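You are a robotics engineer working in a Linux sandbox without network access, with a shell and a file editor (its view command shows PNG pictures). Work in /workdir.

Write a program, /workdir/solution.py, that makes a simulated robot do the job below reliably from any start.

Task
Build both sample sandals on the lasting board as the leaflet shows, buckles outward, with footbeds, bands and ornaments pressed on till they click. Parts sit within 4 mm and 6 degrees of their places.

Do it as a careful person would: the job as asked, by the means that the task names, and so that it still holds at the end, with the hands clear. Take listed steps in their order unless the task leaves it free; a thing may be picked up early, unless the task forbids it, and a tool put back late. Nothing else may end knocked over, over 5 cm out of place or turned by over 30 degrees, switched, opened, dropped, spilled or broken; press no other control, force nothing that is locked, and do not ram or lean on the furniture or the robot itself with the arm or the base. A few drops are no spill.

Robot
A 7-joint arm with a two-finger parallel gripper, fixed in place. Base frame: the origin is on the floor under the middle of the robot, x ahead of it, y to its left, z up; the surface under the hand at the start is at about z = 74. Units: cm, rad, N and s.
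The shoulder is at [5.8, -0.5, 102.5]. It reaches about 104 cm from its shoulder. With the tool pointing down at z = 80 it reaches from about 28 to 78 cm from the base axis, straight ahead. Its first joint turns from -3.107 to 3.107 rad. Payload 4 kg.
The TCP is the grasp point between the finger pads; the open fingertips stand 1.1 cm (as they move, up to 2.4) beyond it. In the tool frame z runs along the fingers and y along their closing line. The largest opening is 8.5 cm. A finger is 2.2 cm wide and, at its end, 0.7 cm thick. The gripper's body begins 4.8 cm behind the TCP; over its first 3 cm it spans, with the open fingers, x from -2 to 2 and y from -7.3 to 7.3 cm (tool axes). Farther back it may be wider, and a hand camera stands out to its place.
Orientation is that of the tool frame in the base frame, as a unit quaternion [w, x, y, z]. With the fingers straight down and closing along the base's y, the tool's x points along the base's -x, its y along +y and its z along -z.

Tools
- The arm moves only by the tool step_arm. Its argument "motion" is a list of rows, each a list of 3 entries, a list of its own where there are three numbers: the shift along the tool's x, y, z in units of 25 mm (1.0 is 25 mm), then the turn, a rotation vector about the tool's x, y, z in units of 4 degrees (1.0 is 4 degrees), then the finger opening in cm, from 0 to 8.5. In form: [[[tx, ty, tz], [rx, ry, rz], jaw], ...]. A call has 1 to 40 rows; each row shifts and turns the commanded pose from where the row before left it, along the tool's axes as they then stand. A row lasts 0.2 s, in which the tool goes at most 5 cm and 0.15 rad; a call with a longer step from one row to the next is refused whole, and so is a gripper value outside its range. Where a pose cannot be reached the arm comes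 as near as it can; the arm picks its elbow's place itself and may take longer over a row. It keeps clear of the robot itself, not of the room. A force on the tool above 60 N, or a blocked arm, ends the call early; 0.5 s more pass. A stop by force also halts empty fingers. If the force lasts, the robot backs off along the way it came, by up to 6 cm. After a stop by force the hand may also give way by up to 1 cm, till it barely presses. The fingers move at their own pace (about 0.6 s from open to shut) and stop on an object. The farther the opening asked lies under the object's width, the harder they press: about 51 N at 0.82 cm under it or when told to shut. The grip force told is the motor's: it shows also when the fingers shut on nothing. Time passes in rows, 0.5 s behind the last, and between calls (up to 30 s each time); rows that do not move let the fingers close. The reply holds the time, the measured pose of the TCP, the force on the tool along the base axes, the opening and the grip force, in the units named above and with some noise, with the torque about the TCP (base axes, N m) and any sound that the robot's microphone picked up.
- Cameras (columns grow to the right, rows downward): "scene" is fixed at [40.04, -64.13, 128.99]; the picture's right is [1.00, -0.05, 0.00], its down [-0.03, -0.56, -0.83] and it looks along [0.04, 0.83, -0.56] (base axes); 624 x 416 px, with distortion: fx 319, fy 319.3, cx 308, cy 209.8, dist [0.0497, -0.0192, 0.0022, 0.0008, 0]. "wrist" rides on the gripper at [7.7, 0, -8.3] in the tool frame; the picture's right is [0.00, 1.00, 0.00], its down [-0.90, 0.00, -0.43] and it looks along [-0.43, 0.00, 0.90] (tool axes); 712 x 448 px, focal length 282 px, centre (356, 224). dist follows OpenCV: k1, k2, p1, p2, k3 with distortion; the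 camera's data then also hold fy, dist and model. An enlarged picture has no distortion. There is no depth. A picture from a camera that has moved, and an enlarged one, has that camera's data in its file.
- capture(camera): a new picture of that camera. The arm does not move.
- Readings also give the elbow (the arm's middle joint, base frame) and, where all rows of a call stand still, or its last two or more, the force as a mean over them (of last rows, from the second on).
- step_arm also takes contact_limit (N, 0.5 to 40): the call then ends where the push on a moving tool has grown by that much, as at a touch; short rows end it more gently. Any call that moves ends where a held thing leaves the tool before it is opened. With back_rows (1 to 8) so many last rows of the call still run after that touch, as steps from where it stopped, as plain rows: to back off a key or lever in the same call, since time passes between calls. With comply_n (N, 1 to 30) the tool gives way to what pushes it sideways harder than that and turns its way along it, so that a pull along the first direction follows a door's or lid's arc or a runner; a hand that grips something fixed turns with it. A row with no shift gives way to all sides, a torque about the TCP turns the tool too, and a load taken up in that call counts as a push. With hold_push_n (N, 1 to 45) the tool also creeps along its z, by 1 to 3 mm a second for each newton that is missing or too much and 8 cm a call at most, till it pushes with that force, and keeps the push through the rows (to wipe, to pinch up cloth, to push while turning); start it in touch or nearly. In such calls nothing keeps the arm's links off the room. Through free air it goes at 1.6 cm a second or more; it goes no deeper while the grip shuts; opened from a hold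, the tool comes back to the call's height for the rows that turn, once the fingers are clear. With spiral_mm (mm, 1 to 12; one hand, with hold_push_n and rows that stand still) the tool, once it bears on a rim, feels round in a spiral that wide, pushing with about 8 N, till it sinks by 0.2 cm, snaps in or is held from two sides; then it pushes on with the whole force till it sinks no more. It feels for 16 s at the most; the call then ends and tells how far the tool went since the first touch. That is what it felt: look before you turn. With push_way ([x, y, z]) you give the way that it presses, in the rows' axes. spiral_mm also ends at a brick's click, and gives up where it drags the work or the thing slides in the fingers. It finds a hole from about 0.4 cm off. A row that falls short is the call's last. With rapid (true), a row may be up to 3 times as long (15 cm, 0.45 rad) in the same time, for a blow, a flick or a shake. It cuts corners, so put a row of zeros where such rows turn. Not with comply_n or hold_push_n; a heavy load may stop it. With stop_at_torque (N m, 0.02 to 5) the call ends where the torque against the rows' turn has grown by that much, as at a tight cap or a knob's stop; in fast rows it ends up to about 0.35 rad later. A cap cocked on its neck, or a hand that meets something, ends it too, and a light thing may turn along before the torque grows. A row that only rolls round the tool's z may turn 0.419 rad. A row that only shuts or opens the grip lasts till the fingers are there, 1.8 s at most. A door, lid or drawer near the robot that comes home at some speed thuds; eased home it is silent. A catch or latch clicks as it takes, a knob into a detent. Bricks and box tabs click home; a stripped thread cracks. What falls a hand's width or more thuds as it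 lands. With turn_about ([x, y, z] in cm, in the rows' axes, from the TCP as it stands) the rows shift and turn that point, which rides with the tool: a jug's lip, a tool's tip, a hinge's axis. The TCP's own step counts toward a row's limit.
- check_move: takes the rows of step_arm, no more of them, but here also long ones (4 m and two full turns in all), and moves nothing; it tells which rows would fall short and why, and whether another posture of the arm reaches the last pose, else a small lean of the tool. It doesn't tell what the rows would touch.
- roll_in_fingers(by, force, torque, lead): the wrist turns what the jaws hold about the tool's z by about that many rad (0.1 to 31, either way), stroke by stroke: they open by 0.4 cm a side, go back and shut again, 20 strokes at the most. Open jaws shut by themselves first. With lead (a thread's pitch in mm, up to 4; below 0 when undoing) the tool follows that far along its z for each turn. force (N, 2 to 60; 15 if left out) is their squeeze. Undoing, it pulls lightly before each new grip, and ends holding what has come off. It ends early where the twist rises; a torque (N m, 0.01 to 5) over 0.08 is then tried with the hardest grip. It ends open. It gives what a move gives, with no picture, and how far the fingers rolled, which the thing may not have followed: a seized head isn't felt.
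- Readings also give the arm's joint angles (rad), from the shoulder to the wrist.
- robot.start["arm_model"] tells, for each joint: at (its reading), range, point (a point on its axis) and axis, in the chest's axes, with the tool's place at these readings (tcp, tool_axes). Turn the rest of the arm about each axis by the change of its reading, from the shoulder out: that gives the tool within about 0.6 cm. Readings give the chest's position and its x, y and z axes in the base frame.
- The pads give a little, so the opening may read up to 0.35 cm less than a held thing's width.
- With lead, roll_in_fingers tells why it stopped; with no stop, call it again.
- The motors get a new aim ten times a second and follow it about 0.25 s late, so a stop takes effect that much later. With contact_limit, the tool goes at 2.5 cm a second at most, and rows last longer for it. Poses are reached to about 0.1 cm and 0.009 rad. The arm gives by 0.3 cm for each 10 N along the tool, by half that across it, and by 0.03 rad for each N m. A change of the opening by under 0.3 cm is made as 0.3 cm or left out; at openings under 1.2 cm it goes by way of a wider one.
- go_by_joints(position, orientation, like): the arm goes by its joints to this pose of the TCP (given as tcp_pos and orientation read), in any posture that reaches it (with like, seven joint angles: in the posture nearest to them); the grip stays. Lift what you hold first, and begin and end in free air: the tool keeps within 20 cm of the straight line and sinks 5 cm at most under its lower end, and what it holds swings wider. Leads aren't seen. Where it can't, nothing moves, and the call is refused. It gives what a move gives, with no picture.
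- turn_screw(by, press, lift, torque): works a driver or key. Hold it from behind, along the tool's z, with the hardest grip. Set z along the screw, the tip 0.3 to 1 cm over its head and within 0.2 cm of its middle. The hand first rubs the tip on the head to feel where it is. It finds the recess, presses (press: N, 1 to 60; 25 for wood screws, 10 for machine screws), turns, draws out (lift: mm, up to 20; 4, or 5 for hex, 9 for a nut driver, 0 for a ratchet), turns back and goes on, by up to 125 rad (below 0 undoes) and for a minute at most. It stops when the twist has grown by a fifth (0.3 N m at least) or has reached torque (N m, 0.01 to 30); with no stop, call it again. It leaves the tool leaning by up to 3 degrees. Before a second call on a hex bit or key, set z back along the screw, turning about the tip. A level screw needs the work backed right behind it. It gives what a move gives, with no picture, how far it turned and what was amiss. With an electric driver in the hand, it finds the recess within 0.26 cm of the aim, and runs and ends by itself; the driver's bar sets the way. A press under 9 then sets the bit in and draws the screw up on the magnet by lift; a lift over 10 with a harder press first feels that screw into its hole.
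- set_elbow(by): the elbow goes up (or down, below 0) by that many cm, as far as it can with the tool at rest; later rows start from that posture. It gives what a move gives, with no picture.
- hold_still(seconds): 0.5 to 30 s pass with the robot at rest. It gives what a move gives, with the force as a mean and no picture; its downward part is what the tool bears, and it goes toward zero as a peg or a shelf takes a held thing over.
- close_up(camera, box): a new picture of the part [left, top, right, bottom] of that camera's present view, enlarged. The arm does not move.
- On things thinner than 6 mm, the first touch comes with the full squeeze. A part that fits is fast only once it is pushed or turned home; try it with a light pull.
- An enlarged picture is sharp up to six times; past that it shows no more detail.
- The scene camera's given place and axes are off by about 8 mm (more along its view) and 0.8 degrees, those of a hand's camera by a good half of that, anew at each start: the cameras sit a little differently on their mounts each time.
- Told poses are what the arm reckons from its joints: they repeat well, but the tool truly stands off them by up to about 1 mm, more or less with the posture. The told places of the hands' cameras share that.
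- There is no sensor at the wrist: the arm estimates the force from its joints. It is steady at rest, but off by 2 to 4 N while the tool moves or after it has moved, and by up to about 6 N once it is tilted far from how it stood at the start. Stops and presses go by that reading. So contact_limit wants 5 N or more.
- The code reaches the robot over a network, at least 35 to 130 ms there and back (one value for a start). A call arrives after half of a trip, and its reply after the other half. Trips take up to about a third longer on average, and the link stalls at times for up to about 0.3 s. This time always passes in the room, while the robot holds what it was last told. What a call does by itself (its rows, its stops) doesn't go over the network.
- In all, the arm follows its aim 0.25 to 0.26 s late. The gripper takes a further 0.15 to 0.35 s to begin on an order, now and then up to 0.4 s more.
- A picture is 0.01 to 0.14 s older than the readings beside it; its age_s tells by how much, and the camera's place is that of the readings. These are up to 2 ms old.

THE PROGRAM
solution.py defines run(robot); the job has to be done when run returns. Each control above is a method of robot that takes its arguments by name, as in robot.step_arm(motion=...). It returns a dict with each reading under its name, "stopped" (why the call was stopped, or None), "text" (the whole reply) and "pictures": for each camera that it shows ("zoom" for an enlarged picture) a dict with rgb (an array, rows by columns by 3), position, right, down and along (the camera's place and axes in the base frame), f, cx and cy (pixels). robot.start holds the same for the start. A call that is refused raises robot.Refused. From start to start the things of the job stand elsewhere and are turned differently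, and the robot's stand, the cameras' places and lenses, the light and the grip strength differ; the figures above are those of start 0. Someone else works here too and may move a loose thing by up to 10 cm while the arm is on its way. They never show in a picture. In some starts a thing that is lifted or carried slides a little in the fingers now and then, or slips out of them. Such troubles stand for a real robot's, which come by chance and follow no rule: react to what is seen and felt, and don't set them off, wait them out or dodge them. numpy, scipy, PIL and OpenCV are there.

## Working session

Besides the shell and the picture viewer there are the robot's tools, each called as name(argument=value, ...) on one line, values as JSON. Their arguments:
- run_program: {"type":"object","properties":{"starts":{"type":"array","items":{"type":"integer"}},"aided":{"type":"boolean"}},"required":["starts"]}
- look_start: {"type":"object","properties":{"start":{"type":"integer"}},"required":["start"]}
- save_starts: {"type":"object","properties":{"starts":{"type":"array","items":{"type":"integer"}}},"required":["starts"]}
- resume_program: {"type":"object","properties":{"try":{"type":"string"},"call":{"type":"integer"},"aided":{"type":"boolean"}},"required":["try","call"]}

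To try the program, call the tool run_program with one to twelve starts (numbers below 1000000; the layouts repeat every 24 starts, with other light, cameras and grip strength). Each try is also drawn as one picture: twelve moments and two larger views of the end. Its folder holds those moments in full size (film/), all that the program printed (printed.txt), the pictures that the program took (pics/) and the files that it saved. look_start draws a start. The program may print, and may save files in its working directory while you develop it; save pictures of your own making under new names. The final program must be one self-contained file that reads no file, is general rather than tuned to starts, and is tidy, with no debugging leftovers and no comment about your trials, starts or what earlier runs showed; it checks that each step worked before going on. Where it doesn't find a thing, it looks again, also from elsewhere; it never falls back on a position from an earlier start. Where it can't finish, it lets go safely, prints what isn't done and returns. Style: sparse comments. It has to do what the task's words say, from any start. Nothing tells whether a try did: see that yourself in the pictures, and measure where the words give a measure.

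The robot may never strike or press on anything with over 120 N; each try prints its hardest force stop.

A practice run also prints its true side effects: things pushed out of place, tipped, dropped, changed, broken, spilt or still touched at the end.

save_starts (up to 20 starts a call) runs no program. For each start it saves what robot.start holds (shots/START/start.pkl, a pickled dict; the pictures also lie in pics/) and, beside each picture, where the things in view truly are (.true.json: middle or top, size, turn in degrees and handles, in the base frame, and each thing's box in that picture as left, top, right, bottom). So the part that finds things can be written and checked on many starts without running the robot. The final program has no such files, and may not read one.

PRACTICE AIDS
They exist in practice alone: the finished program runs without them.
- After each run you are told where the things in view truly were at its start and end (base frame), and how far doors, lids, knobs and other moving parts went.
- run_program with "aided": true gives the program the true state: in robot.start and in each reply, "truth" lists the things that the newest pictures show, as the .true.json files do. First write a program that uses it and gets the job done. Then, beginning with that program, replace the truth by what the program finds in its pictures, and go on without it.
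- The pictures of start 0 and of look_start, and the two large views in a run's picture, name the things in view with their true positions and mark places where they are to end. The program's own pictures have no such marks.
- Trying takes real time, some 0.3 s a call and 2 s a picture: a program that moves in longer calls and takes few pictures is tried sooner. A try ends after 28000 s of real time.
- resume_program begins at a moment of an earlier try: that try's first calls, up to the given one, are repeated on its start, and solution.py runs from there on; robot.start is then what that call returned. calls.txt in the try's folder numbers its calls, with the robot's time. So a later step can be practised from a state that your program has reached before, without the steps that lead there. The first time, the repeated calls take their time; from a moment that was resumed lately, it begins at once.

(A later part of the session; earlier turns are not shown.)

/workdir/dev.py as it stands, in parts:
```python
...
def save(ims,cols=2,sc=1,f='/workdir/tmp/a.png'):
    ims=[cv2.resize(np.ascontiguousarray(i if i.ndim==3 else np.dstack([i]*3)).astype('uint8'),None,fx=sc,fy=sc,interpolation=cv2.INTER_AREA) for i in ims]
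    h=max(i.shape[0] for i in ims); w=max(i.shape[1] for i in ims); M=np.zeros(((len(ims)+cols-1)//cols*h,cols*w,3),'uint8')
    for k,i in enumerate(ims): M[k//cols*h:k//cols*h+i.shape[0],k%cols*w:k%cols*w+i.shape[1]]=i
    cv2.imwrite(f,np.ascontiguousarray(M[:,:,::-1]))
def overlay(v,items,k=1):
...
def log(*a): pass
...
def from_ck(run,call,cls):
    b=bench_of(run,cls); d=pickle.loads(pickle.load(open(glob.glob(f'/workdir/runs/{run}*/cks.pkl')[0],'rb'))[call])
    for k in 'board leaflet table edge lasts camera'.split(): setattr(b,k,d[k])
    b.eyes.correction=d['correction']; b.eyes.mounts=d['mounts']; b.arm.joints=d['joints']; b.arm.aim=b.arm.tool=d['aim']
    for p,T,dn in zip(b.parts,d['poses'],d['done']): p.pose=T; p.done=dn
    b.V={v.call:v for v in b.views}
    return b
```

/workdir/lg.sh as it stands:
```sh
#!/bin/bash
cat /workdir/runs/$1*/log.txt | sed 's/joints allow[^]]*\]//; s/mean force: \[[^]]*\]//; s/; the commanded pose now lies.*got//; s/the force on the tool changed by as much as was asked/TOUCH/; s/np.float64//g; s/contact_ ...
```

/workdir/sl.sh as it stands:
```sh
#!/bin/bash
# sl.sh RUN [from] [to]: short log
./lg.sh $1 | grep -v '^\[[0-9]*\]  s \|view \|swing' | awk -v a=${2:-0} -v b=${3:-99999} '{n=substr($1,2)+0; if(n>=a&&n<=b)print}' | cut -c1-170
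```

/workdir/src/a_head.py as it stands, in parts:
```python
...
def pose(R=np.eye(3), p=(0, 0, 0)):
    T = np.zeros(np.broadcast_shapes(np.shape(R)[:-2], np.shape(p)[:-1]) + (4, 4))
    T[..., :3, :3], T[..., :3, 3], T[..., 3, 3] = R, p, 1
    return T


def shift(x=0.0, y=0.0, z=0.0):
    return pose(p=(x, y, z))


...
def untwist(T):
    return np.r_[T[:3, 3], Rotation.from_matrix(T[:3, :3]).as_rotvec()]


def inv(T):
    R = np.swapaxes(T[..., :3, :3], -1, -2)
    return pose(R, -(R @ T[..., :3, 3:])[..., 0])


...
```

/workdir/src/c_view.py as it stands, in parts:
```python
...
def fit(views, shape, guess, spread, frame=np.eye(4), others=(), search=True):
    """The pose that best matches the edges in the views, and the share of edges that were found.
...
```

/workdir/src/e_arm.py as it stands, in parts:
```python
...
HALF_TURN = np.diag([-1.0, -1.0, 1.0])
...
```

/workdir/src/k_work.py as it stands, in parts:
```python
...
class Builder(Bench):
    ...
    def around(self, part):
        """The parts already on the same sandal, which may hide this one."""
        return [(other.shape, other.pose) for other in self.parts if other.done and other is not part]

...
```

View /workdir/tmp/a.png

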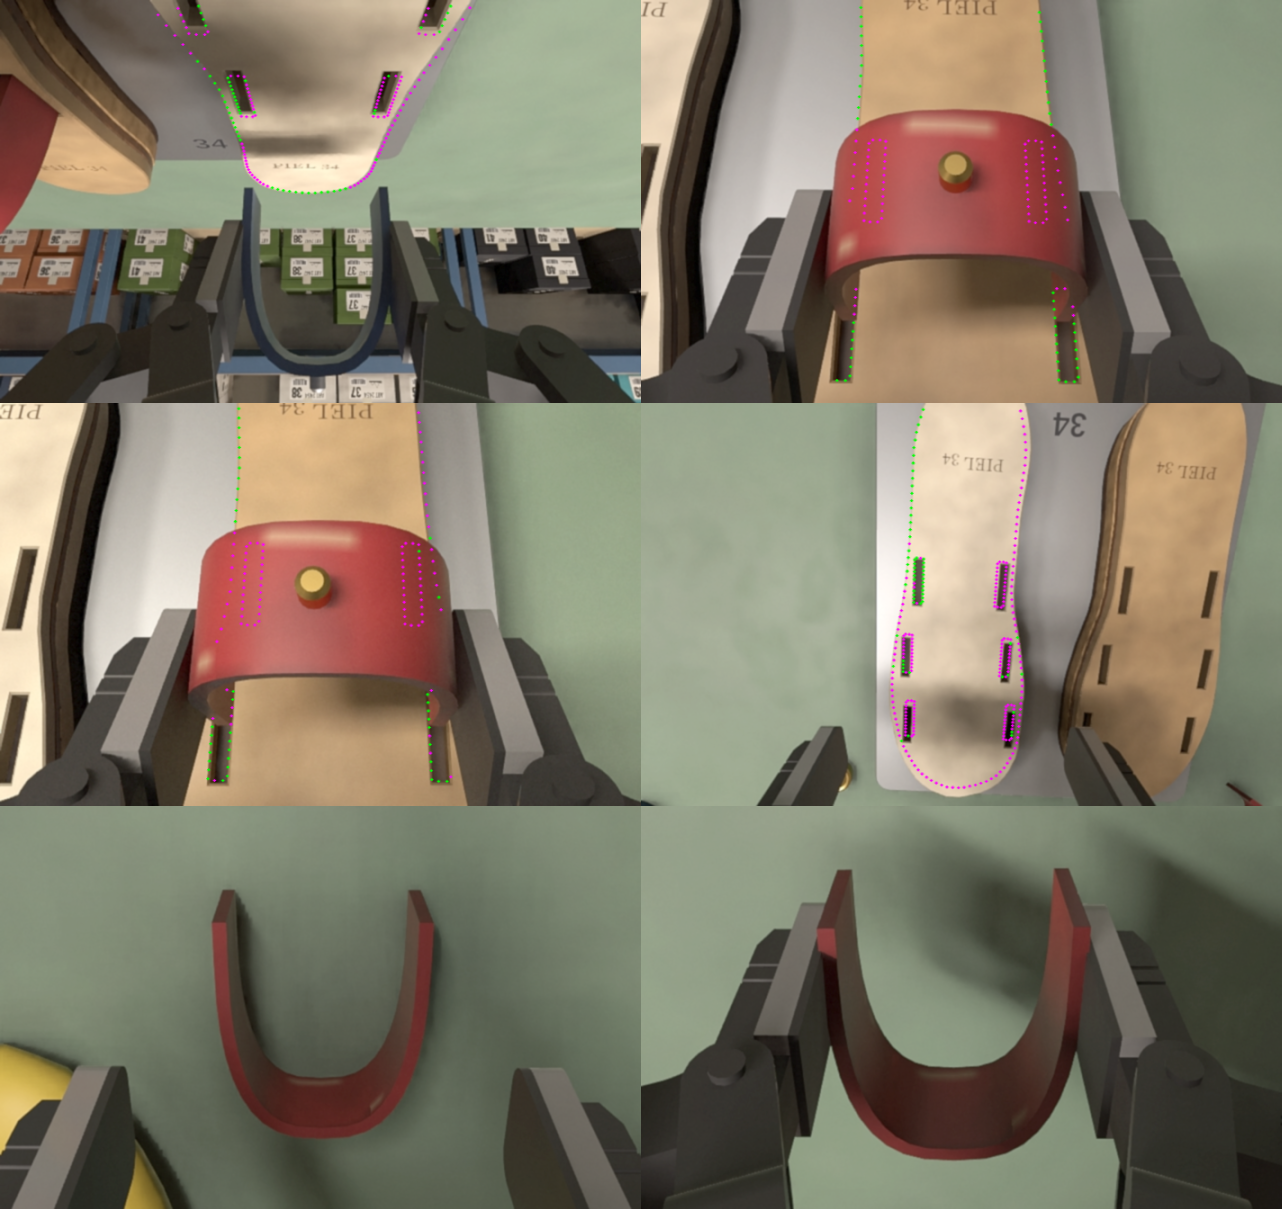

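```bash
cd /workdir; ./lg.sh 023_start3 | awk '{n=substr($1,2)+0; if(n>=422&&n<=456)print}' | cut -c1-170; ./sl.sh 023_start3 | grep -B8 -A6 'left the tool';  cat > tmp/q5.py <<'E'
exec(open('/workdir/dev.py').read())
b=from_ck('023_start3',439,Builder)
print([x for x in b.V if 415<x<470])
ims=[overlay(b.V[x],[]) for x in b.V if 420<x<462]
save(ims,2,0.9)
E
python tmp/q5.py
```

```text
[422] view 77
[422] sight (18.91,-39.66,74.00 y89.8 t0.0) (18.87,-39.65,74.00 y90.1 t0.0) 0.98
[423]  s 1  [18.85, -39.65, 82.06] F [0.0, 0.2, -1.0] gap 3.75 0.1  
[424]  s 14 {'cl': 6} [18.86, -39.65, 76.62] F [0.0, -0.2, 0.1] gap 3.75 0.0  
[425]  s 3  [18.86, -39.66, 76.62] F [0.0, -0.1, -0.1] gap 2.36 37.8   
[426]  s 5  [18.87, -39.72, 83.13] F [-0.5, -0.3, -0.8] gap 2.36 38.0  
[426]     swing [-1.24, 0.54, 0.02, 1.92, -0.02, 0.68, -0.03] -> [-1.31, 0.76, -0.0, 1.23, 0.0, 1.14, 0.52] [20.7, -56.1, 89.4]
[428] view 78
[428] in hand [-0.14 -0.05 -0.01 | -0.0 0.0 0.0] 0.98
[428] base (22.77,-58.28,77.78 y179.7 t0.4) [0.07 -0.06 -0.01 | -0.0 -0.0 -0.1] 0.91
[429]  s 2  [22.99, -58.29, 89.32] F [-0.7, 2.3, -1.4] gap 2.36 37.7  
[430]  s 3  [22.93, -58.27, 86.72] F [-0.5, 0.5, -1.8] gap 2.36 37.3  
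[430] off goal [-0.00 -0.04 0.05 | -0.1 -0.0 -0.3]
[431]  s 8 {'cl': 6} [22.94, -58.31, 86.1] F [-0.8, 0.7, 0.1] gap 2.36 37.6 stopped in row 8: TOUCH
[431] touched [ 0.03 -0.01  0.27]
[432]  s 4  [22.95, -58.36, 86.1] F [-1.7, 3.1, 8.4] gap 2.36 37.3  
[433]  s 4  [22.97, -58.41, 86.06] F [-1.0, 3.0, 13.2] gap 2.36 37.7  
[434]  s 4  [23.14, -58.62, 85.63] F [0.1, 1.7, 15.7] gap 2.36 37.2  
[435]  s 4  [23.17, -58.66, 85.52] F [-0.5, 2.9, 19.8] gap 2.36 36.8  
[436]  s 2  [23.18, -58.68, 85.52] F [-1.7, 0.9, 0.4] gap 2.36 36.9  
[436] pressed [ 0.27 -0.38 -0.31]
[437]  s 3  [23.17, -58.66, 85.48] F [-1.9, 0.7, -2.2] gap 3.81 0.1   
[438]  s 4  [23.14, -58.65, 91.94] F [-1.4, 0.9, -1.5] gap 3.81 0.2  
[439] view 79
[439] inspect [-0.38 -0.23 -0.28 | 0.1 0.1 -59.8] 0.56
[439] inspect [-0.12 -0.15 -0.28 | 0.1 0.1 -59.7] 0.65
[439] miss 0.2 0.28 False
[439] CHECKPOINT left concho
[440]  s 3  [23.15, -58.66, 91.94] F [-1.3, 0.8, -1.2] gap 0.84 0.1   
[440]     swing [-1.27, 0.81, 0.02, 1.03, -0.01, 1.29, 0.51] -> [-1.29, 0.83, -0.0, 1.08, -0.0, 1.23, -0.29] [23.0, -58.3, 89.3]
[442]  s 3  [22.88, -58.33, 87.26] F [-2.3, 2.0, 4.2] gap 0.84 0.7  
[443]  s 9 {'cl': 6} [23.0, -58.41, 87.22] F [0.2, 0.3, 0.2] gap 0.84 0.2 stopped in row 6: TOUCH
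[444]  s 4  [23.07, -58.52, 87.16] F [-0.4, -0.8, 6.6] gap 0.84 0.5  
[445]  s 4  [23.21, -58.72, 87.04] F [0.2, -1.1, 13.1] gap 0.84 0.6  
[446]  s 4  [23.31, -58.92, 86.87] F [0.1, -0.9, 18.7] gap 0.87 0.8  
[447]  s 4  [23.26, -58.98, 86.55] F [-3.5, 0.3, 22.8] gap 0.4 6.4  
[448]  s 3  [23.28, -59.07, 86.5] F [-3.5, 4.7, 31.9] gap 0.47 1.5  
[449]  s 3  [23.28, -59.07, 86.47] F [-3.4, 3.7, 34.7] gap 0.65 3.2  
[450]  s 4  [23.34, -59.18, 86.45] F [-2.1, 5.4, 41.9] gap 0.68 5.3  
[451]  s 4  [23.42, -59.21, 86.4] F [-3.5, 6.0, 48.6] gap 0.71 7.5  
[452]  s 2  [23.46, -59.24, 86.38] F [-3.3, 5.3, 51.4] gap 0.78 8.1  
[453]  s 5  [23.47, -59.23, 86.58] F [0.2, 1.7, -1.1] gap 0.87 0.1  
[454]  s 4  [23.0, -58.25, 93.04] F [0.3, 0.0, -1.0] gap 0.87 0.1  
[455]  s 3  [22.99, -58.28, 93.04] F [0.8, 0.3, 0.1] gap 8.53 0.0   
[456] view 80
[456] inspect [-0.12 -0.14 -0.28 | 0.1 0.1 -59.7] 0.17
[456] inspect [-0.39 -0.79 -0.28 | 0.1 0.1 -59.7] 0.34
[456] TROUBLE it is not on its seat
[456] CHECKPOINT left concho
[189] pressed [-0.02  0.03  0.05]
[192] inspect [-0.04 0.02 0.04 | -0.1 -0.0 -0.1] 0.98
[192] miss 0.06 0.04 True
[192] CHECKPOINT right footbed
[192] advance left instep band (-15.36,-45.79,75.10 y34.5 t90.0) direct inf here 0.0 final 0.0
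[192] pick [1.34 0.   1.6 ] width 4.7 lean 4.0
[195] sight (-15.36,-45.79,75.10 y34.5 t90.0) (-15.35,-45.81,75.09 y34.5 t90.0) 0.96
[199] put down (-14.68,-54.29,75.10 y30.0 t90.0)
[200]     go_by_joints 0  [-16.26, -44.45, 82.97] F [-0.9, 0.7, -1.3] gap 3.69 0.0 the held thing left the tool; the commanded pose is now the measured one stopped: the h
[200] TROUBLE the arm stopped on its way: the held thing left the tool; the commanded pose is now the measured one
[201] CHECKPOINT left instep band
[206] advance left instep band (-8.98,-48.69,75.10 y44.1 t90.0) direct inf here 0.0 final 0.0
[206] pick [1.41 0.   3.17] width 4.7 lean 44.0
[209] sight (-8.98,-48.69,75.10 y44.1 t90.0) (-8.96,-48.64,75.10 y44.2 t90.0) 1.0
[213] put down (-10.00,-54.00,74.00 y135.0 t0.0)
[217] in hand [-0.06 -0.04 0.04 | 0.5 0.0 -0.5] 0.98
[419, 422, 428, 439, 456, 459, 461, 463, 465, 467]
```

View /workdir/tmp/a.png

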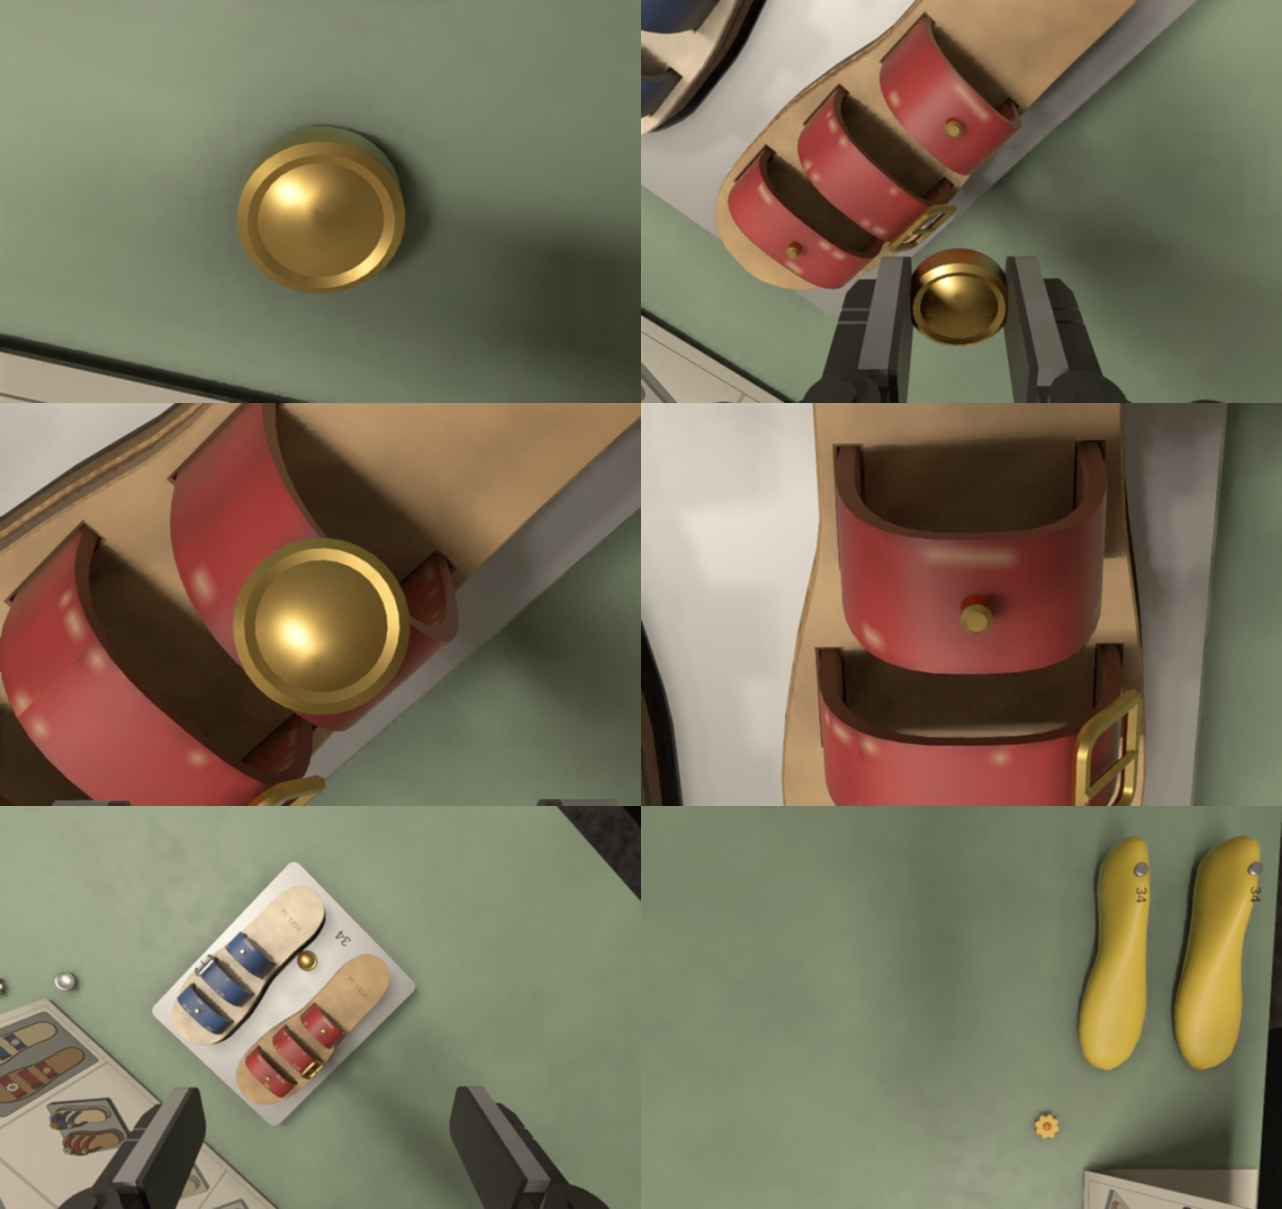

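```bash
cd /workdir; for r in 023_start1 023_start2 023_start3; do echo $r; ./sl.sh $r | awk '/advance/{n=$3" "$4} /in hand/{h=$0} /touched/{sub(/.*in hand/,"",h); t=$0; sub(/.*touched/,"",t); print n,h,t}'; done;  cat > tmp/q5.py <<'E'
exec(open('/workdir/dev.py').read())
b=from_ck('023_start3',439,Builder); v=b.V[428]; p=b.parts[12]; B=b.parts[6]
g=p.grasps[0]; print(g[:3,3], v.f)
ims=[]
for dx,dz in ((0,0),(-.14,0)):
    T=v.tool@shift(dx,-.05,dz)@inv(g)
    im=overlay(v,[(p.shape,T),(B.shape,B.pose)],3); ims+=[im[750:1250,850:1400],im[250:650,850:1400]]
save(ims,2,1.1)
E
python tmp/q5.py
```

```text
023_start1
left outsole  [0.15 -0.06 -0.08 | -0.0 0.1 -0.3] 0.76  [ 0.06 -0.05  0.22]
right outsole  [0.15 -0.09 -0.13 | -0.0 0.1 -0.1] 0.93  [0.01 0.01 0.27]
left midsole  [0.06 -0.08 -0.01 | 0.0 -0.0 0.4] 0.89  [0.02 0.02 1.14]
left midsole  [-0.01 -0.01 -0.08 | -0.0 0.0 0.2] 0.86  [0.11 0.   1.12]
left midsole  [-0.01 -0.00 -0.09 | -0.0 0.0 0.1] 0.91  [ 0.09 -0.01  1.14]
left midsole  [-0.02 -0.00 -0.09 | -0.0 0.0 0.1] 0.96  [ 0.04 -0.05  1.14]
right midsole  [0.04 -0.13 -0.07 | 0.0 -0.0 -0.5] 0.94  [ 0.04 -0.   -0.1 ]
left footbed  [0.03 -0.13 -0.11 | 0.1 -0.0 -0.4] 0.98  [0.05 0.01 0.18]
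right footbed  [0.00 -0.13 -0.10 | 0.0 -0.1 -0.3] 0.92  [0.02 0.02 0.14]
left instep  [-0.02 -0.11 0.10 | 0.2 -0.0 0.4] 0.96  [ 0.06 -0.03  0.1 ]
right instep  [-0.01 -0.15 0.06 | -0.3 -0.2 -0.2] 0.96  [0.04 0.01 0.09]
left buckle  [0.02 -0.12 0.02 | -0.0 0.0 0.1] 0.83  [ 0.06 -0.03  0.07]
right buckle  [-0.11 -0.12 0.14 | 0.1 -0.0 0.3] 0.93  [ 0.08 -0.01  0.09]
left toe  [-0.04 -0.13 -0.00 | -0.0 0.1 0.0] 0.91  [ 0.02 -0.01  0.03]
right toe  [0.09 -0.14 -0.01 | 0.1 -0.2 -0.3] 0.92  [ 0.06 -0.06  0.54]
left concho  [0.11 -0.13 0.04 | -0.0 -0.1 -0.0] 0.98  [-0.01  0.04  0.11]
right concho  [-0.09 -0.13 0.01 | 0.0 -0.0 0.0] 0.92  [ 0.04 -0.02  0.11]
left flower  [-0.09 -0.13 0.05 | 0.0 -0.0 0.0] 0.91  [ 0.   -0.02  0.24]
right flower  [-0.11 -0.13 0.08 | -0.0 0.0 -0.0] 0.91  [-0.01 -0.03  0.04]
023_start2
left outsole  [0.10 0.10 -0.09 | -0.0 -0.1 -0.1] 0.85  [ 0.05 -0.02  0.06]
right outsole  [0.10 0.10 -0.07 | -0.0 0.1 0.2] 0.86  [ 0.02 -0.01 -0.01]
left midsole  [-0.00 0.09 0.00 | -0.0 0.0 0.1] 0.99  [-0.04 -0.    1.24]
right midsole  [-0.02 0.03 -0.08 | 0.0 -0.0 -0.1] 0.97  [ 0.03 -0.04  1.23]
left footbed  [-0.07 0.01 -0.04 | 0.1 0.0 0.3] 0.93  [-0.08 -0.07  0.17]
right footbed  [-0.03 0.05 -0.04 | -0.0 -0.1 0.0] 0.98  [-0.05 -0.08  0.22]
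left instep  [0.00 -0.02 -0.07 | -0.4 0.2 -0.4] 0.94  [ 0.05 -0.04 -0.09]
right instep  [-0.00 0.01 0.08 | -0.5 -0.0 1.0] 0.97  [-0.   -0.1   0.06]
left buckle  [-0.02 0.02 -0.06 | 0.2 0.2 0.1] 0.9  [0.07 0.01 0.06]
right buckle  [-0.09 0.03 -0.02 | -0.1 0.1 0.5] 0.97  [0.   0.03 0.67]
right buckle  [-0.03 0.01 -0.05 | 0.5 0.0 -0.1] 0.95  [-0.01 -0.03  0.55]
left toe  [-0.01 0.04 -0.05 | 0.1 0.1 0.2] 0.89  [0.07 0.   0.05]
right toe  [-0.00 0.04 0.06 | -0.1 -0.1 0.4] 0.97  [-0.   -0.02  0.66]
right toe  [-0.03 -0.01 -0.03 | 0.2 -0.2 -0.1] 0.97  [-0.02  0.05  0.62]
right toe  [0.01 0.01 -0.01 | 0.2 -0.1 -0.1] 0.97  [-0.01  0.01  0.58]
right toe  [-0.00 0.01 -0.01 | 0.2 -0.1 -0.1] 0.96  [0.03 0.03 0.62]
right toe  [-0.00 0.01 0.00 | 0.1 -0.0 -0.0] 0.97  [0.02 0.01 0.6 ]
right toe  [-0.00 0.01 -0.01 | 0.1 -0.2 -0.0] 0.97  [ 0.02 -0.01  0.04]
left concho  [-0.13 0.05 -0.05 | -0.0 -0.1 0.0] 0.98  [0.02 0.02 0.53]
right concho  [-0.13 0.06 0.00 | -0.0 -0.1 0.0] 0.91  [0.07 0.03 0.52]
right concho  [-0.01 0.00 0.01 | -0.0 -0.1 0.0] 0.95  [0.   0.02 0.49]
left flower  [-0.09 0.07 0.01 | 0.0 -0.1 0.0] 0.95  [-0.05 -0.03  0.26]
right flower  [0.01 0.06 0.05 | -0.0 0.0 -0.0] 0.9  [-0.03 -0.04  0.36]
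023_start3
left outsole  [0.20 -0.02 -0.10 | -0.1 0.1 -0.2] 0.82  [ 0.03 -0.06  0.12]
right outsole  [0.24 -0.03 -0.08 | -0.0 0.1 0.0] 0.86  [ 0.02 -0.02  0.14]
left midsole  [0.12 -0.07 0.01 | 0.0 -0.0 -0.2] 0.99  [-0.   -0.08 -0.03]
right midsole  [0.04 -0.08 -0.04 | -0.0 -0.0 -0.2] 0.98  [ 0.01 -0.01  1.27]
right midsole  [-0.04 0.00 -0.06 | -0.0 0.4 -0.1] 0.98  [ 0.03 -0.03 -0.06]
left footbed  [0.07 -0.09 -0.06 | 0.0 -0.0 -0.3] 0.98  [ 0.01 -0.02  0.24]
right footbed  [-0.03 -0.06 -0.07 | -0.0 -0.2 0.2] 0.99  [-0.01 -0.01  0.17]
left instep  [0.07 -0.06 0.04 | 0.0 0.1 -0.1] 0.95  [-0.06 -0.04  0.03]
right instep  [0.37 -0.06 0.46 | -0.1 -1.6 0.3] 0.98  [-0.15  0.02  0.03]
left buckle  [-0.05 -0.05 -0.01 | 0.3 0.1 -0.2] 0.98  [ 0.02 -0.05  0.62]
left buckle  [-0.01 0.00 -0.00 | 0.1 -0.1 -0.1] 0.96  [-0.04 -0.06  0.56]
right buckle  [0.01 -0.06 0.02 | 0.0 -0.1 0.2] 0.86  [-0.01 -0.05  0.04]
left toe  [-0.08 -0.06 0.00 | 0.1 0.1 0.1] 0.89  [-0.02  0.01  0.06]
right toe  [-0.02 -0.07 -0.03 | -0.2 0.1 0.4] 0.87  [-0.04 -0.03  0.63]
right toe  [-0.04 -0.01 -0.05 | -0.0 0.0 0.0] 0.94  [0.02 0.03 0.59]
right toe  [0.00 0.00 -0.00 | 0.0 -0.0 0.0] 0.96  [0.04 0.01 0.63]
right toe  [0.00 0.00 -0.00 | 0.0 0.0 -0.0] 0.96  [ 0.01 -0.03  0.6 ]
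right toe  [0.00 0.00 0.00 | -0.0 0.0 0.0] 0.94  [0.04 0.01 0.6 ]
right toe  [0.00 -0.00 0.00 | -0.0 0.0 -0.0] 0.96  [-0.06 -0.04 -0.  ]
left concho  [-0.14 -0.05 -0.01 | -0.0 0.0 0.0] 0.98  [ 0.03 -0.01  0.27]
[0.    0.    2.582] 565.0
```

View /workdir/tmp/a.png

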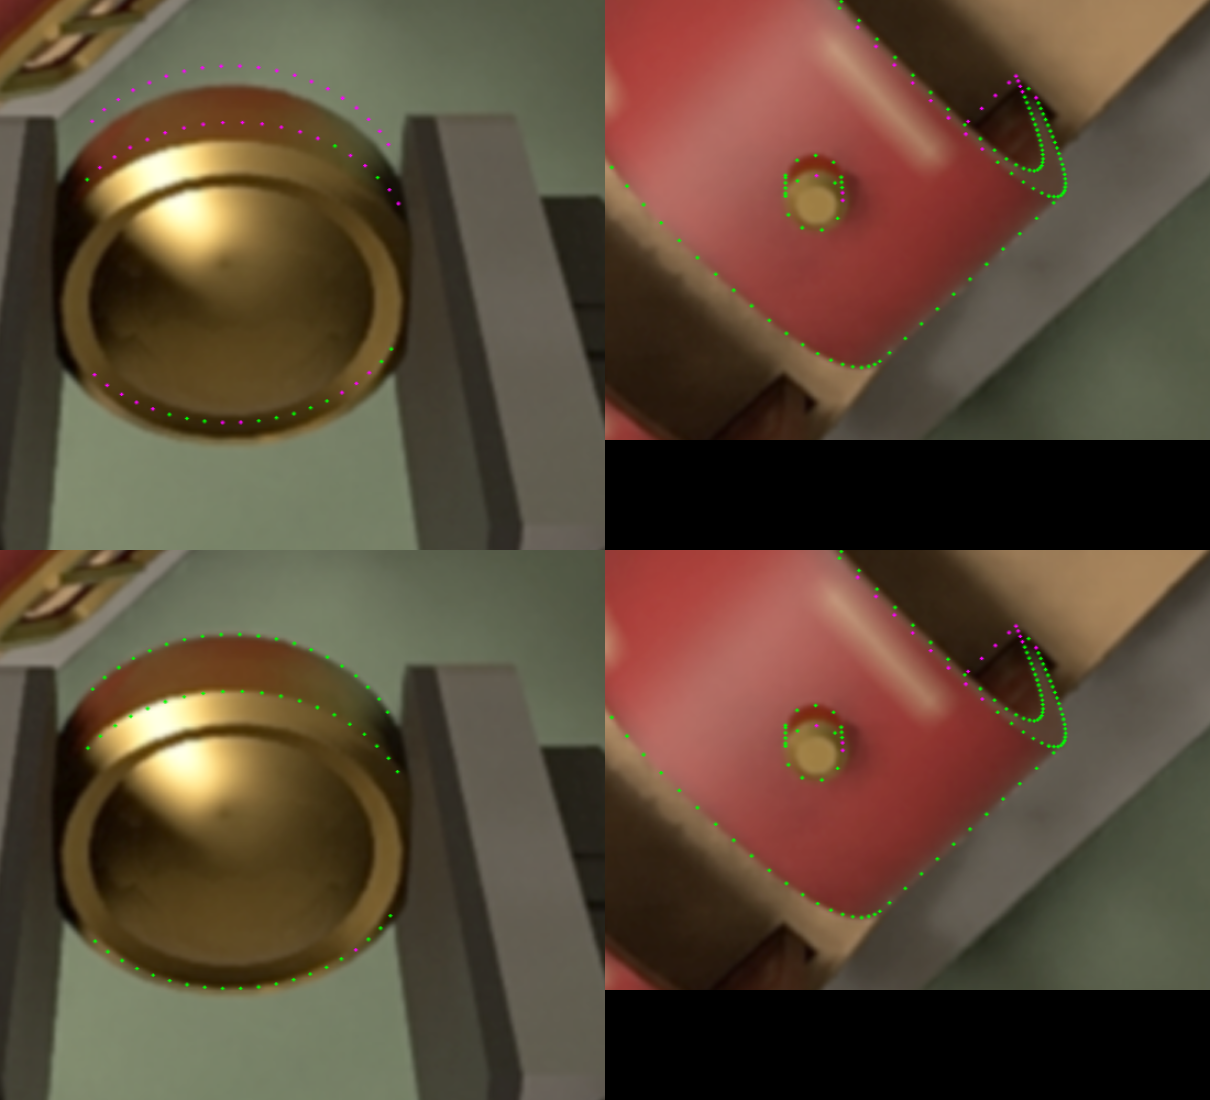

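```bash
cd /workdir; ./sl.sh 023_start3 | awk '/advance right toe/{f=1} f{print} /advance left concho/{exit}' | grep -v 'in hand' | tail -32; cat > tmp/q5.py <<'E'
exec(open('/workdir/dev.py').read())
ims=[]
for r in ('023_start3','023_start2'):
    L=open(f'runs/{r}/log.txt').read().split('\n'); i=max(k for k,l in enumerate(L) if 'advance right toe' in l)
    call=int([l for l in L[i:] if '] base' in l][0].split(']')[0][1:]); ck=int(L[i].split(']')[0][1:])
    b=from_ck(r,ck,Builder); v=b.V[call]; F=b.parts[5]
    T,s=fit([v],F.shape,F.pose,[.5,.5,.1,.005,.005,.02],others=b.around(F)); print(s,untwist(inv(F.pose)@T),v.f)
    ims.append(overlay(v,[(F.shape,T,b.around(F))],2))
save(ims,1,0.8)
E
python tmp/q5.py
```

```text
[348] pick [1.32 0.   2.99] width 6.08 lean 44.0
[352] sight (69.55,-37.79,75.00 y76.4 t90.0) (69.25,-37.54,75.00 y77.5 t90.0) 0.04
[352] sight (69.55,-37.79,75.00 y76.4 t90.0) (69.56,-35.44,75.00 y89.1 t90.0) 0.83
[361] base (33.41,-56.98,77.48 y-0.2 t0.0) [-0.11 0.01 0.01 | 0.0 -0.0 0.1] 0.77
[363] off goal [0.01 -0.03 0.03 | -0.0 -0.2 0.1]
[364] touched [-0.04 -0.03  0.63]
[368] guided [-0.03 -0.    0.54]
[372] base (33.43,-56.86,77.48 y-0.1 t0.0) [0.00 0.04 -0.01 | 0.0 -0.0 0.0] 0.8
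[374] off goal [0.04 -0.03 0.02 | 0.1 0.1 0.2]
[375] touched [0.02 0.03 0.59]
[378] guided [ 0.04 -0.07  0.58]
[381] base (33.46,-56.86,77.48 y-0.1 t0.0) [0.01 -0.02 -0.02 | 0.0 -0.0 -0.0] 0.81
[383] off goal [-0.01 0.03 -0.01 | -0.1 -0.1 -0.0]
[384] touched [0.04 0.01 0.63]
[387] guided [ 0.07 -0.07  0.62]
[391] base (33.44,-56.88,77.46 y-0.1 t0.1) [0.03 0.02 0.01 | 0.0 0.0 0.0] 0.82
[393] off goal [0.01 -0.05 0.02 | -0.0 -0.1 -0.2]
[394] touched [ 0.01 -0.03  0.6 ]
[397] guided [ 0.02 -0.08  0.6 ]
[400] base (33.46,-56.91,77.47 y-0.1 t0.1) [0.03 0.01 0.02 | -0.0 0.0 -0.1] 0.79
[402] off goal [0.07 -0.01 -0.00 | -0.1 0.1 -0.2]
[403] touched [0.04 0.01 0.6 ]
[406] guided [ 0.06 -0.04  0.6 ]
[410] base (33.48,-56.94,77.49 y-0.2 t0.1) [-0.01 -0.01 -0.02 | 0.0 -0.0 0.1] 0.81
[412] off goal [0.00 -0.02 0.03 | -0.2 0.0 -0.0]
[413] touched [-0.06 -0.04 -0.  ]
[416] pressed [-0.07 -0.07 -0.11]
[419] inspect [0.06 -0.14 -0.16 | -0.0 -0.4 179.8] 0.55
[419] inspect [-0.05 -0.04 -0.10 | 0.0 -0.1 180.0] 0.98
[419] miss 0.07 0.1 True
[419] CHECKPOINT right toe band
[419] advance left concho (18.91,-39.66,74.00 y89.8 t0.0) direct 0.0 here 0.0 final 0.0
0.7608695652173914 [-0.115  0.015  0.006  0.    -0.001  0.001] 416.5
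0.8910891089108911 [-0.04  -0.028 -0.008 -0.     0.001 -0.003] 455.6
```

View /workdir/tmp/a.png

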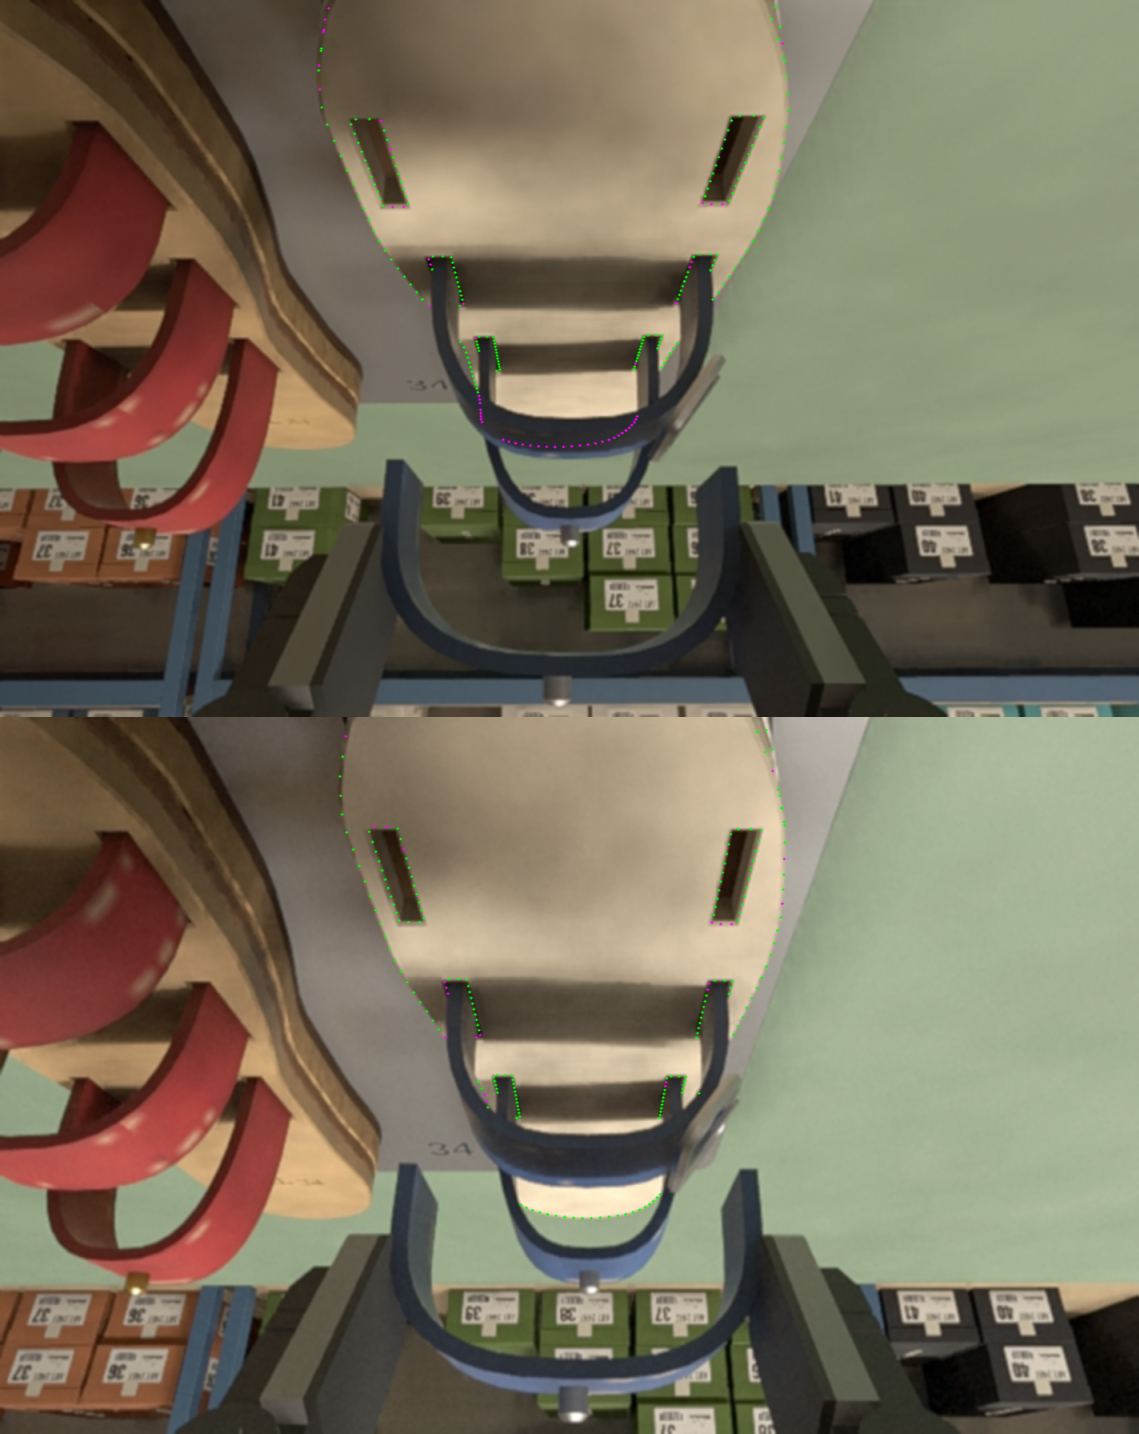

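```bash
cd /workdir; cat > tmp/q5.py <<'E'
exec(open('/workdir/dev.py').read())
ims=[]
r='023_start3'; b=from_ck(r,348,Builder); p=b.parts[11]; F=b.parts[5]
after=from_ck(r,419,Builder)
for call in (361,410):
    v=b.V[call]
    ks=np.flatnonzero(np.linalg.norm(p.grasps[:,:3,3]*[1,1,1]-[1.32,0,2.99],axis=1)<0.02)
    T,s=max((fit([v],p.shape,v.tool@inv(p.grasps[k]),[.3,.2,.2,.01,.015,.015],p.grasps[k]@shift(z=1.5)) for k in ks),key=lambda f:f[1]); 
    T2,s2=fit([v],p.shape,T,[.3,.3,.3,.05,.05,.05],search=False); print(s,s2,untwist(inv(T)@T2))
    B,s=fit([v],F.shape,F.pose,[.5,.5,.1,.005,.005,.02],others=b.around(F))
    print('held rel seat',untwist(inv(B@p.seat)@T),untwist(inv(B@p.seat)@T@pose(HALF_TURN)))
    ims.append(overlay(v,[(p.shape,T)],3)[800:1344,600:1500])
    ims.append(overlay(v,[(F.shape,B,b.around(F))],3)[100:644,600:1500])
save(ims,2,0.75)
E
python tmp/q5.py; ./lg.sh 023_start3 | awk '{n=substr($1,2)+0; if(n>=406&&n<=417)print}' | cut -c1-170
```

```text
0.8555555555555555 0.9558011049723757 [-0.006 -0.007  0.004 -0.021 -0.002 -0.002]
held rel seat [ 3.006  0.043  5.115  0.001 -0.012  3.135] [ 3.006  0.043  5.115  0.008  0.    -0.006]
0.9553072625698324 0.9608938547486033 [ 0.    -0.001  0.    -0.004 -0.001 -0.001]
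held rel seat [ 2.999  0.213  5.1    0.003 -0.001 -3.137] [ 2.999  0.213  5.1   -0.001 -0.002  0.005]
[406]  s 1  [33.59, -49.0, 81.39] F [-1.6, -0.5, -0.7] gap 6.08 35.8  
[406] guided [ 0.06 -0.04  0.6 ]
[407]  s 8  [33.59, -48.85, 85.93] F [-2.4, -1.4, -3.3] gap 6.08 36.1  
[407]     swing [-0.78, 0.65, -0.02, 2.07, 1.88, 0.59, 0.59] -> [-0.77, 0.53, -0.0, 2.04, 1.65, 0.55, 0.86] [33.6, -48.9, 90.9]
[408]     swing [-0.77, 0.53, 0.0, 2.04, 1.65, 0.55, 0.86] -> [-0.82, 0.67, -0.0, 2.0, 1.87, 0.54, 0.66] [33.4, -52.0, 85.9]
[410] view 75
[410] in hand [0.00 -0.00 0.00 | -0.0 0.0 -0.0] 0.96
[410] base (33.48,-56.94,77.49 y-0.2 t0.1) [-0.01 -0.01 -0.02 | 0.0 -0.0 0.1] 0.81
[411]  s 2  [33.26, -48.91, 85.88] F [-0.8, -1.0, -2.1] gap 6.08 35.7  
[412]  s 4  [33.23, -48.96, 81.76] F [-2.2, -0.6, -2.5] gap 6.08 35.7  
[412] off goal [0.00 -0.02 0.03 | -0.2 0.0 -0.0]
[413]  s 9 {'cl': 6} [33.19, -48.98, 80.78] F [-2.9, 0.3, 0.7] gap 6.08 35.6  
[413] touched [-0.06 -0.04 -0.  ]
[414]  s 4  [33.2, -49.0, 80.74] F [-3.8, 1.1, 8.4] gap 6.08 36.2  
[415]  s 3  [33.17, -48.99, 80.64] F [-4.5, 2.9, 15.4] gap 6.08 36.0   heard: snap
[416]  s 2  [33.18, -49.01, 80.67] F [-1.3, 0.1, -2.6] gap 6.08 35.7  
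[416] pressed [-0.07 -0.07 -0.11]
[417]  s 3  [33.17, -48.99, 80.65] F [-0.9, 0.2, -3.1] gap 7.56 0.1   
```

View /workdir/tmp/a.png

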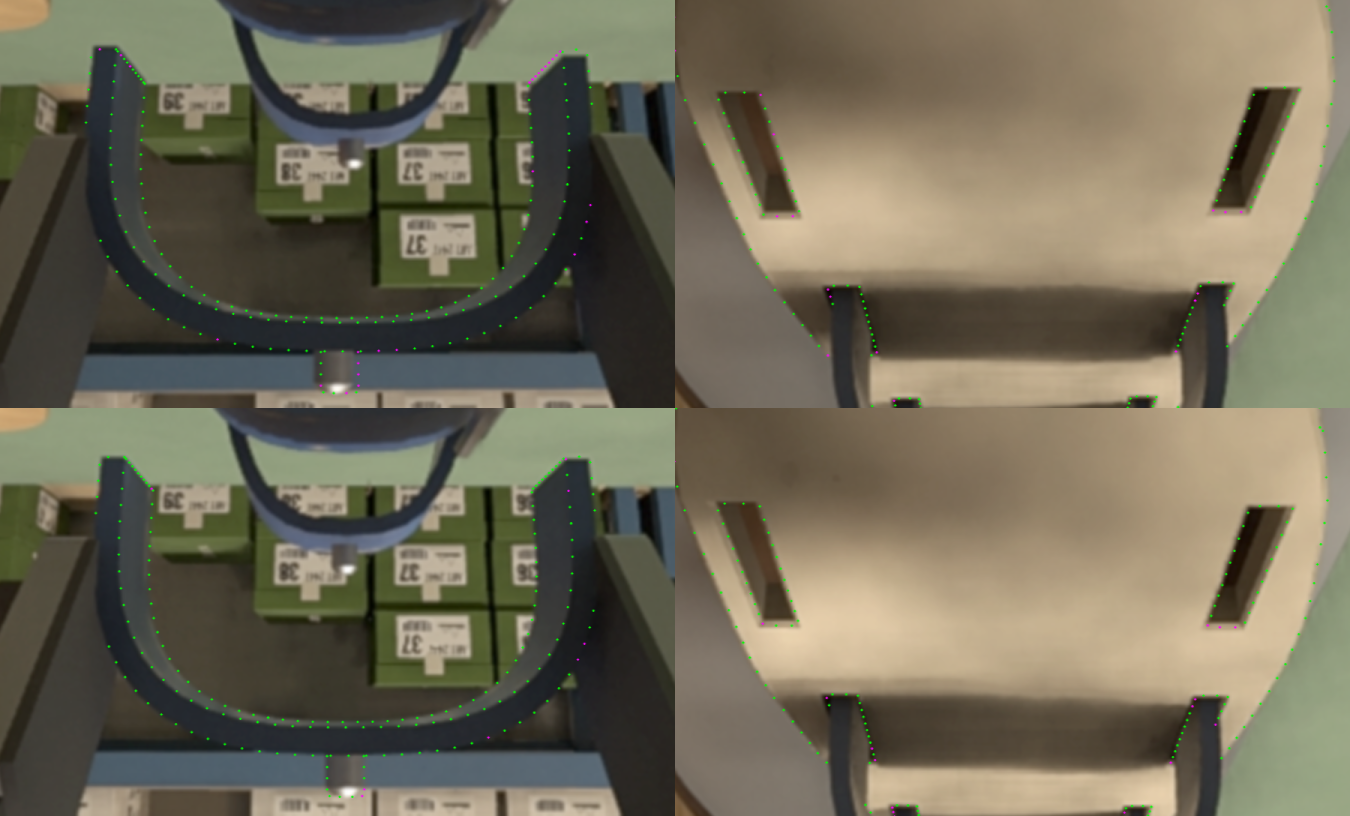

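```bash
cd /workdir; cat > tmp/q5.py <<'E'
exec(open('/workdir/dev.py').read())
import re
for r in ('021','023_start1','023_start2','023_start3'):
    L=open(glob.glob(f'runs/{r}*/log.txt')[0]).read().split('\n'); base=None
    for l in L:
        if not l.startswith('['): continue
        n=int(l.split(']')[0][1:])
        if '] base' in l: hov=n
        if '] inspect' in l: ins=n
        if 'CHECKPOINT' in l and 'band' in l and prev and 'miss' in prev and 'True' in prev:
            b=from_ck(r,n,Builder); p=[q for q in b.parts if q.name in l][0]; F=p.base
            v,w=b.V[hov],b.V[ins]; sp=[.3,.3,.2,.01,.01,.02]
            oth=[(q.shape,q.pose) for q in b.parts if q.done and q is not F]
            try:
                B1,s1=fit([v],F.shape,F.pose,sp,p.seat,[o for o in oth if o[0] is not p.shape]); B2,s2=fit([w],F.shape,F.pose,sp,p.seat,oth)
                P,s3=fit([w],p.shape,p.pose,sp,others=b.around(p))
            except Trouble: continue
            lean=np.degrees(np.arctan2(v.tool[2,0],-v.tool[2,2]))
            print(r[-2:],p.name[:9].ljust(9),'lean%4d'%lean,'base2-base1',untwist(inv(B1@p.seat)@B2@p.seat)[:3].round(2),'band-base2',(inv(B2@p.seat)@P)[:3,3].round(2),round(s1,2),round(s2,2),round(s3,2))
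        prev=l
    print(np.round(untwist(b.eyes.correction)*[1,1,1,57.3,57.3,57.3],2))
E
python tmp/q5.py
```

```text
21 right ins lean -38 base2-base1 [-0.05 -0.04 -0.02] band-base2 [ 0.07 -0.02 -0.14] 0.95 0.72 0.98
21 left buck lean   1 base2-base1 [-0.06 -0.   -0.01] band-base2 [ 0.01 -0.02 -0.05] 0.91 0.93 0.73
21 right buc lean -38 base2-base1 [-0.01  0.02 -0.04] band-base2 [-0.01 -0.03 -0.08] 0.88 0.94 0.9
21 left toe  lean -42 base2-base1 [ 0.09 -0.09 -0.03] band-base2 [ 0.11  0.01 -0.06] 0.8 0.93 0.95
21 right toe lean -38 base2-base1 [0.   0.   0.02] band-base2 [-0.06 -0.03 -0.06] 0.86 0.95 0.95
[ 0.25  0.17  0.05  0.05 -0.04  0.42]
t1 left inst lean  50 base2-base1 [ 0.04  0.02 -0.  ] band-base2 [-0.03 -0.01 -0.07] 0.43 0.96 0.95
t1 right ins lean  50 base2-base1 [-0.05  0.04 -0.03] band-base2 [ 0.02 -0.04 -0.03] 0.4 1.0 0.97
t1 left buck lean  46 base2-base1 [ 0.04  0.06 -0.06] band-base2 [-0.05  0.01 -0.01] 0.7 0.94 0.82
t1 right buc lean  50 base2-base1 [ 0.04 -0.   -0.06] band-base2 [ 0.03 -0.04 -0.02] 0.75 0.97 0.81
t1 left toe  lean  -1 base2-base1 [-0.04  0.02  0.1 ] band-base2 [-0.08 -0.01 -0.04] 0.94 0.97 0.94
t1 right toe lean -37 base2-base1 [0.   0.01 0.01] band-base2 [-0.08 -0.03 -0.04] 0.88 0.96 0.94
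[-0.19  0.48 -0.31 -0.44  0.19  0.05]
t2 left inst lean  49 base2-base1 [0.04 0.09 0.03] band-base2 [-0.04 -0.01 -0.17] 0.43 0.98 0.96
t2 right ins lean -46 base2-base1 [-0.08 -0.03  0.02] band-base2 [ 0.1  -0.01 -0.15] 0.94 0.92 0.99
t2 left buck lean  49 base2-base1 [0. 0. 0.] band-base2 [-0.04 -0.   -0.08] 0.69 0.93 0.83
t2 right buc lean -37 base2-base1 [ 0.03 -0.   -0.07] band-base2 [-0.03 -0.02 -0.06] 0.92 0.99 0.92
t2 left toe  lean   1 base2-base1 [-0.09  0.01  0.12] band-base2 [-0.03 -0.01 -0.1 ] 0.95 0.97 0.89
t2 right toe lean -37 base2-base1 [-0.02  0.   -0.02] band-base2 [-0.06 -0.02 -0.04] 0.88 0.97 0.97
[ 0.42  0.03  0.06  0.04 -0.3  -0.02]
t3 left inst lean   1 base2-base1 [-0.05 -0.01 -0.05] band-base2 [-0.01  0.01 -0.02] 0.78 0.96 0.89
t3 right ins lean -41 base2-base1 [-0.11  0.04 -0.04] band-base2 [ 0.02 -0.04 -0.09] 0.93 0.8 0.98
t3 left buck lean -38 base2-base1 [-0.02 -0.01  0.01] band-base2 [-0.03 -0.01 -0.1 ] 0.88 0.95 0.94
t3 right buc lean  46 base2-base1 [-0.09  0.04 -0.04] band-base2 [ 0.05 -0.04 -0.03] 0.74 0.93 0.81
t3 left toe  lean  -1 base2-base1 [0.03 0.01 0.12] band-base2 [-0.08 -0.02 -0.05] 0.96 0.97 0.91
t3 right toe lean -46 base2-base1 [-0.01 -0.01 -0.01] band-base2 [-0.04 -0.03 -0.09] 0.8 0.94 0.97
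[-0.21 -0.17  0.52  0.02  0.1   0.37]
```

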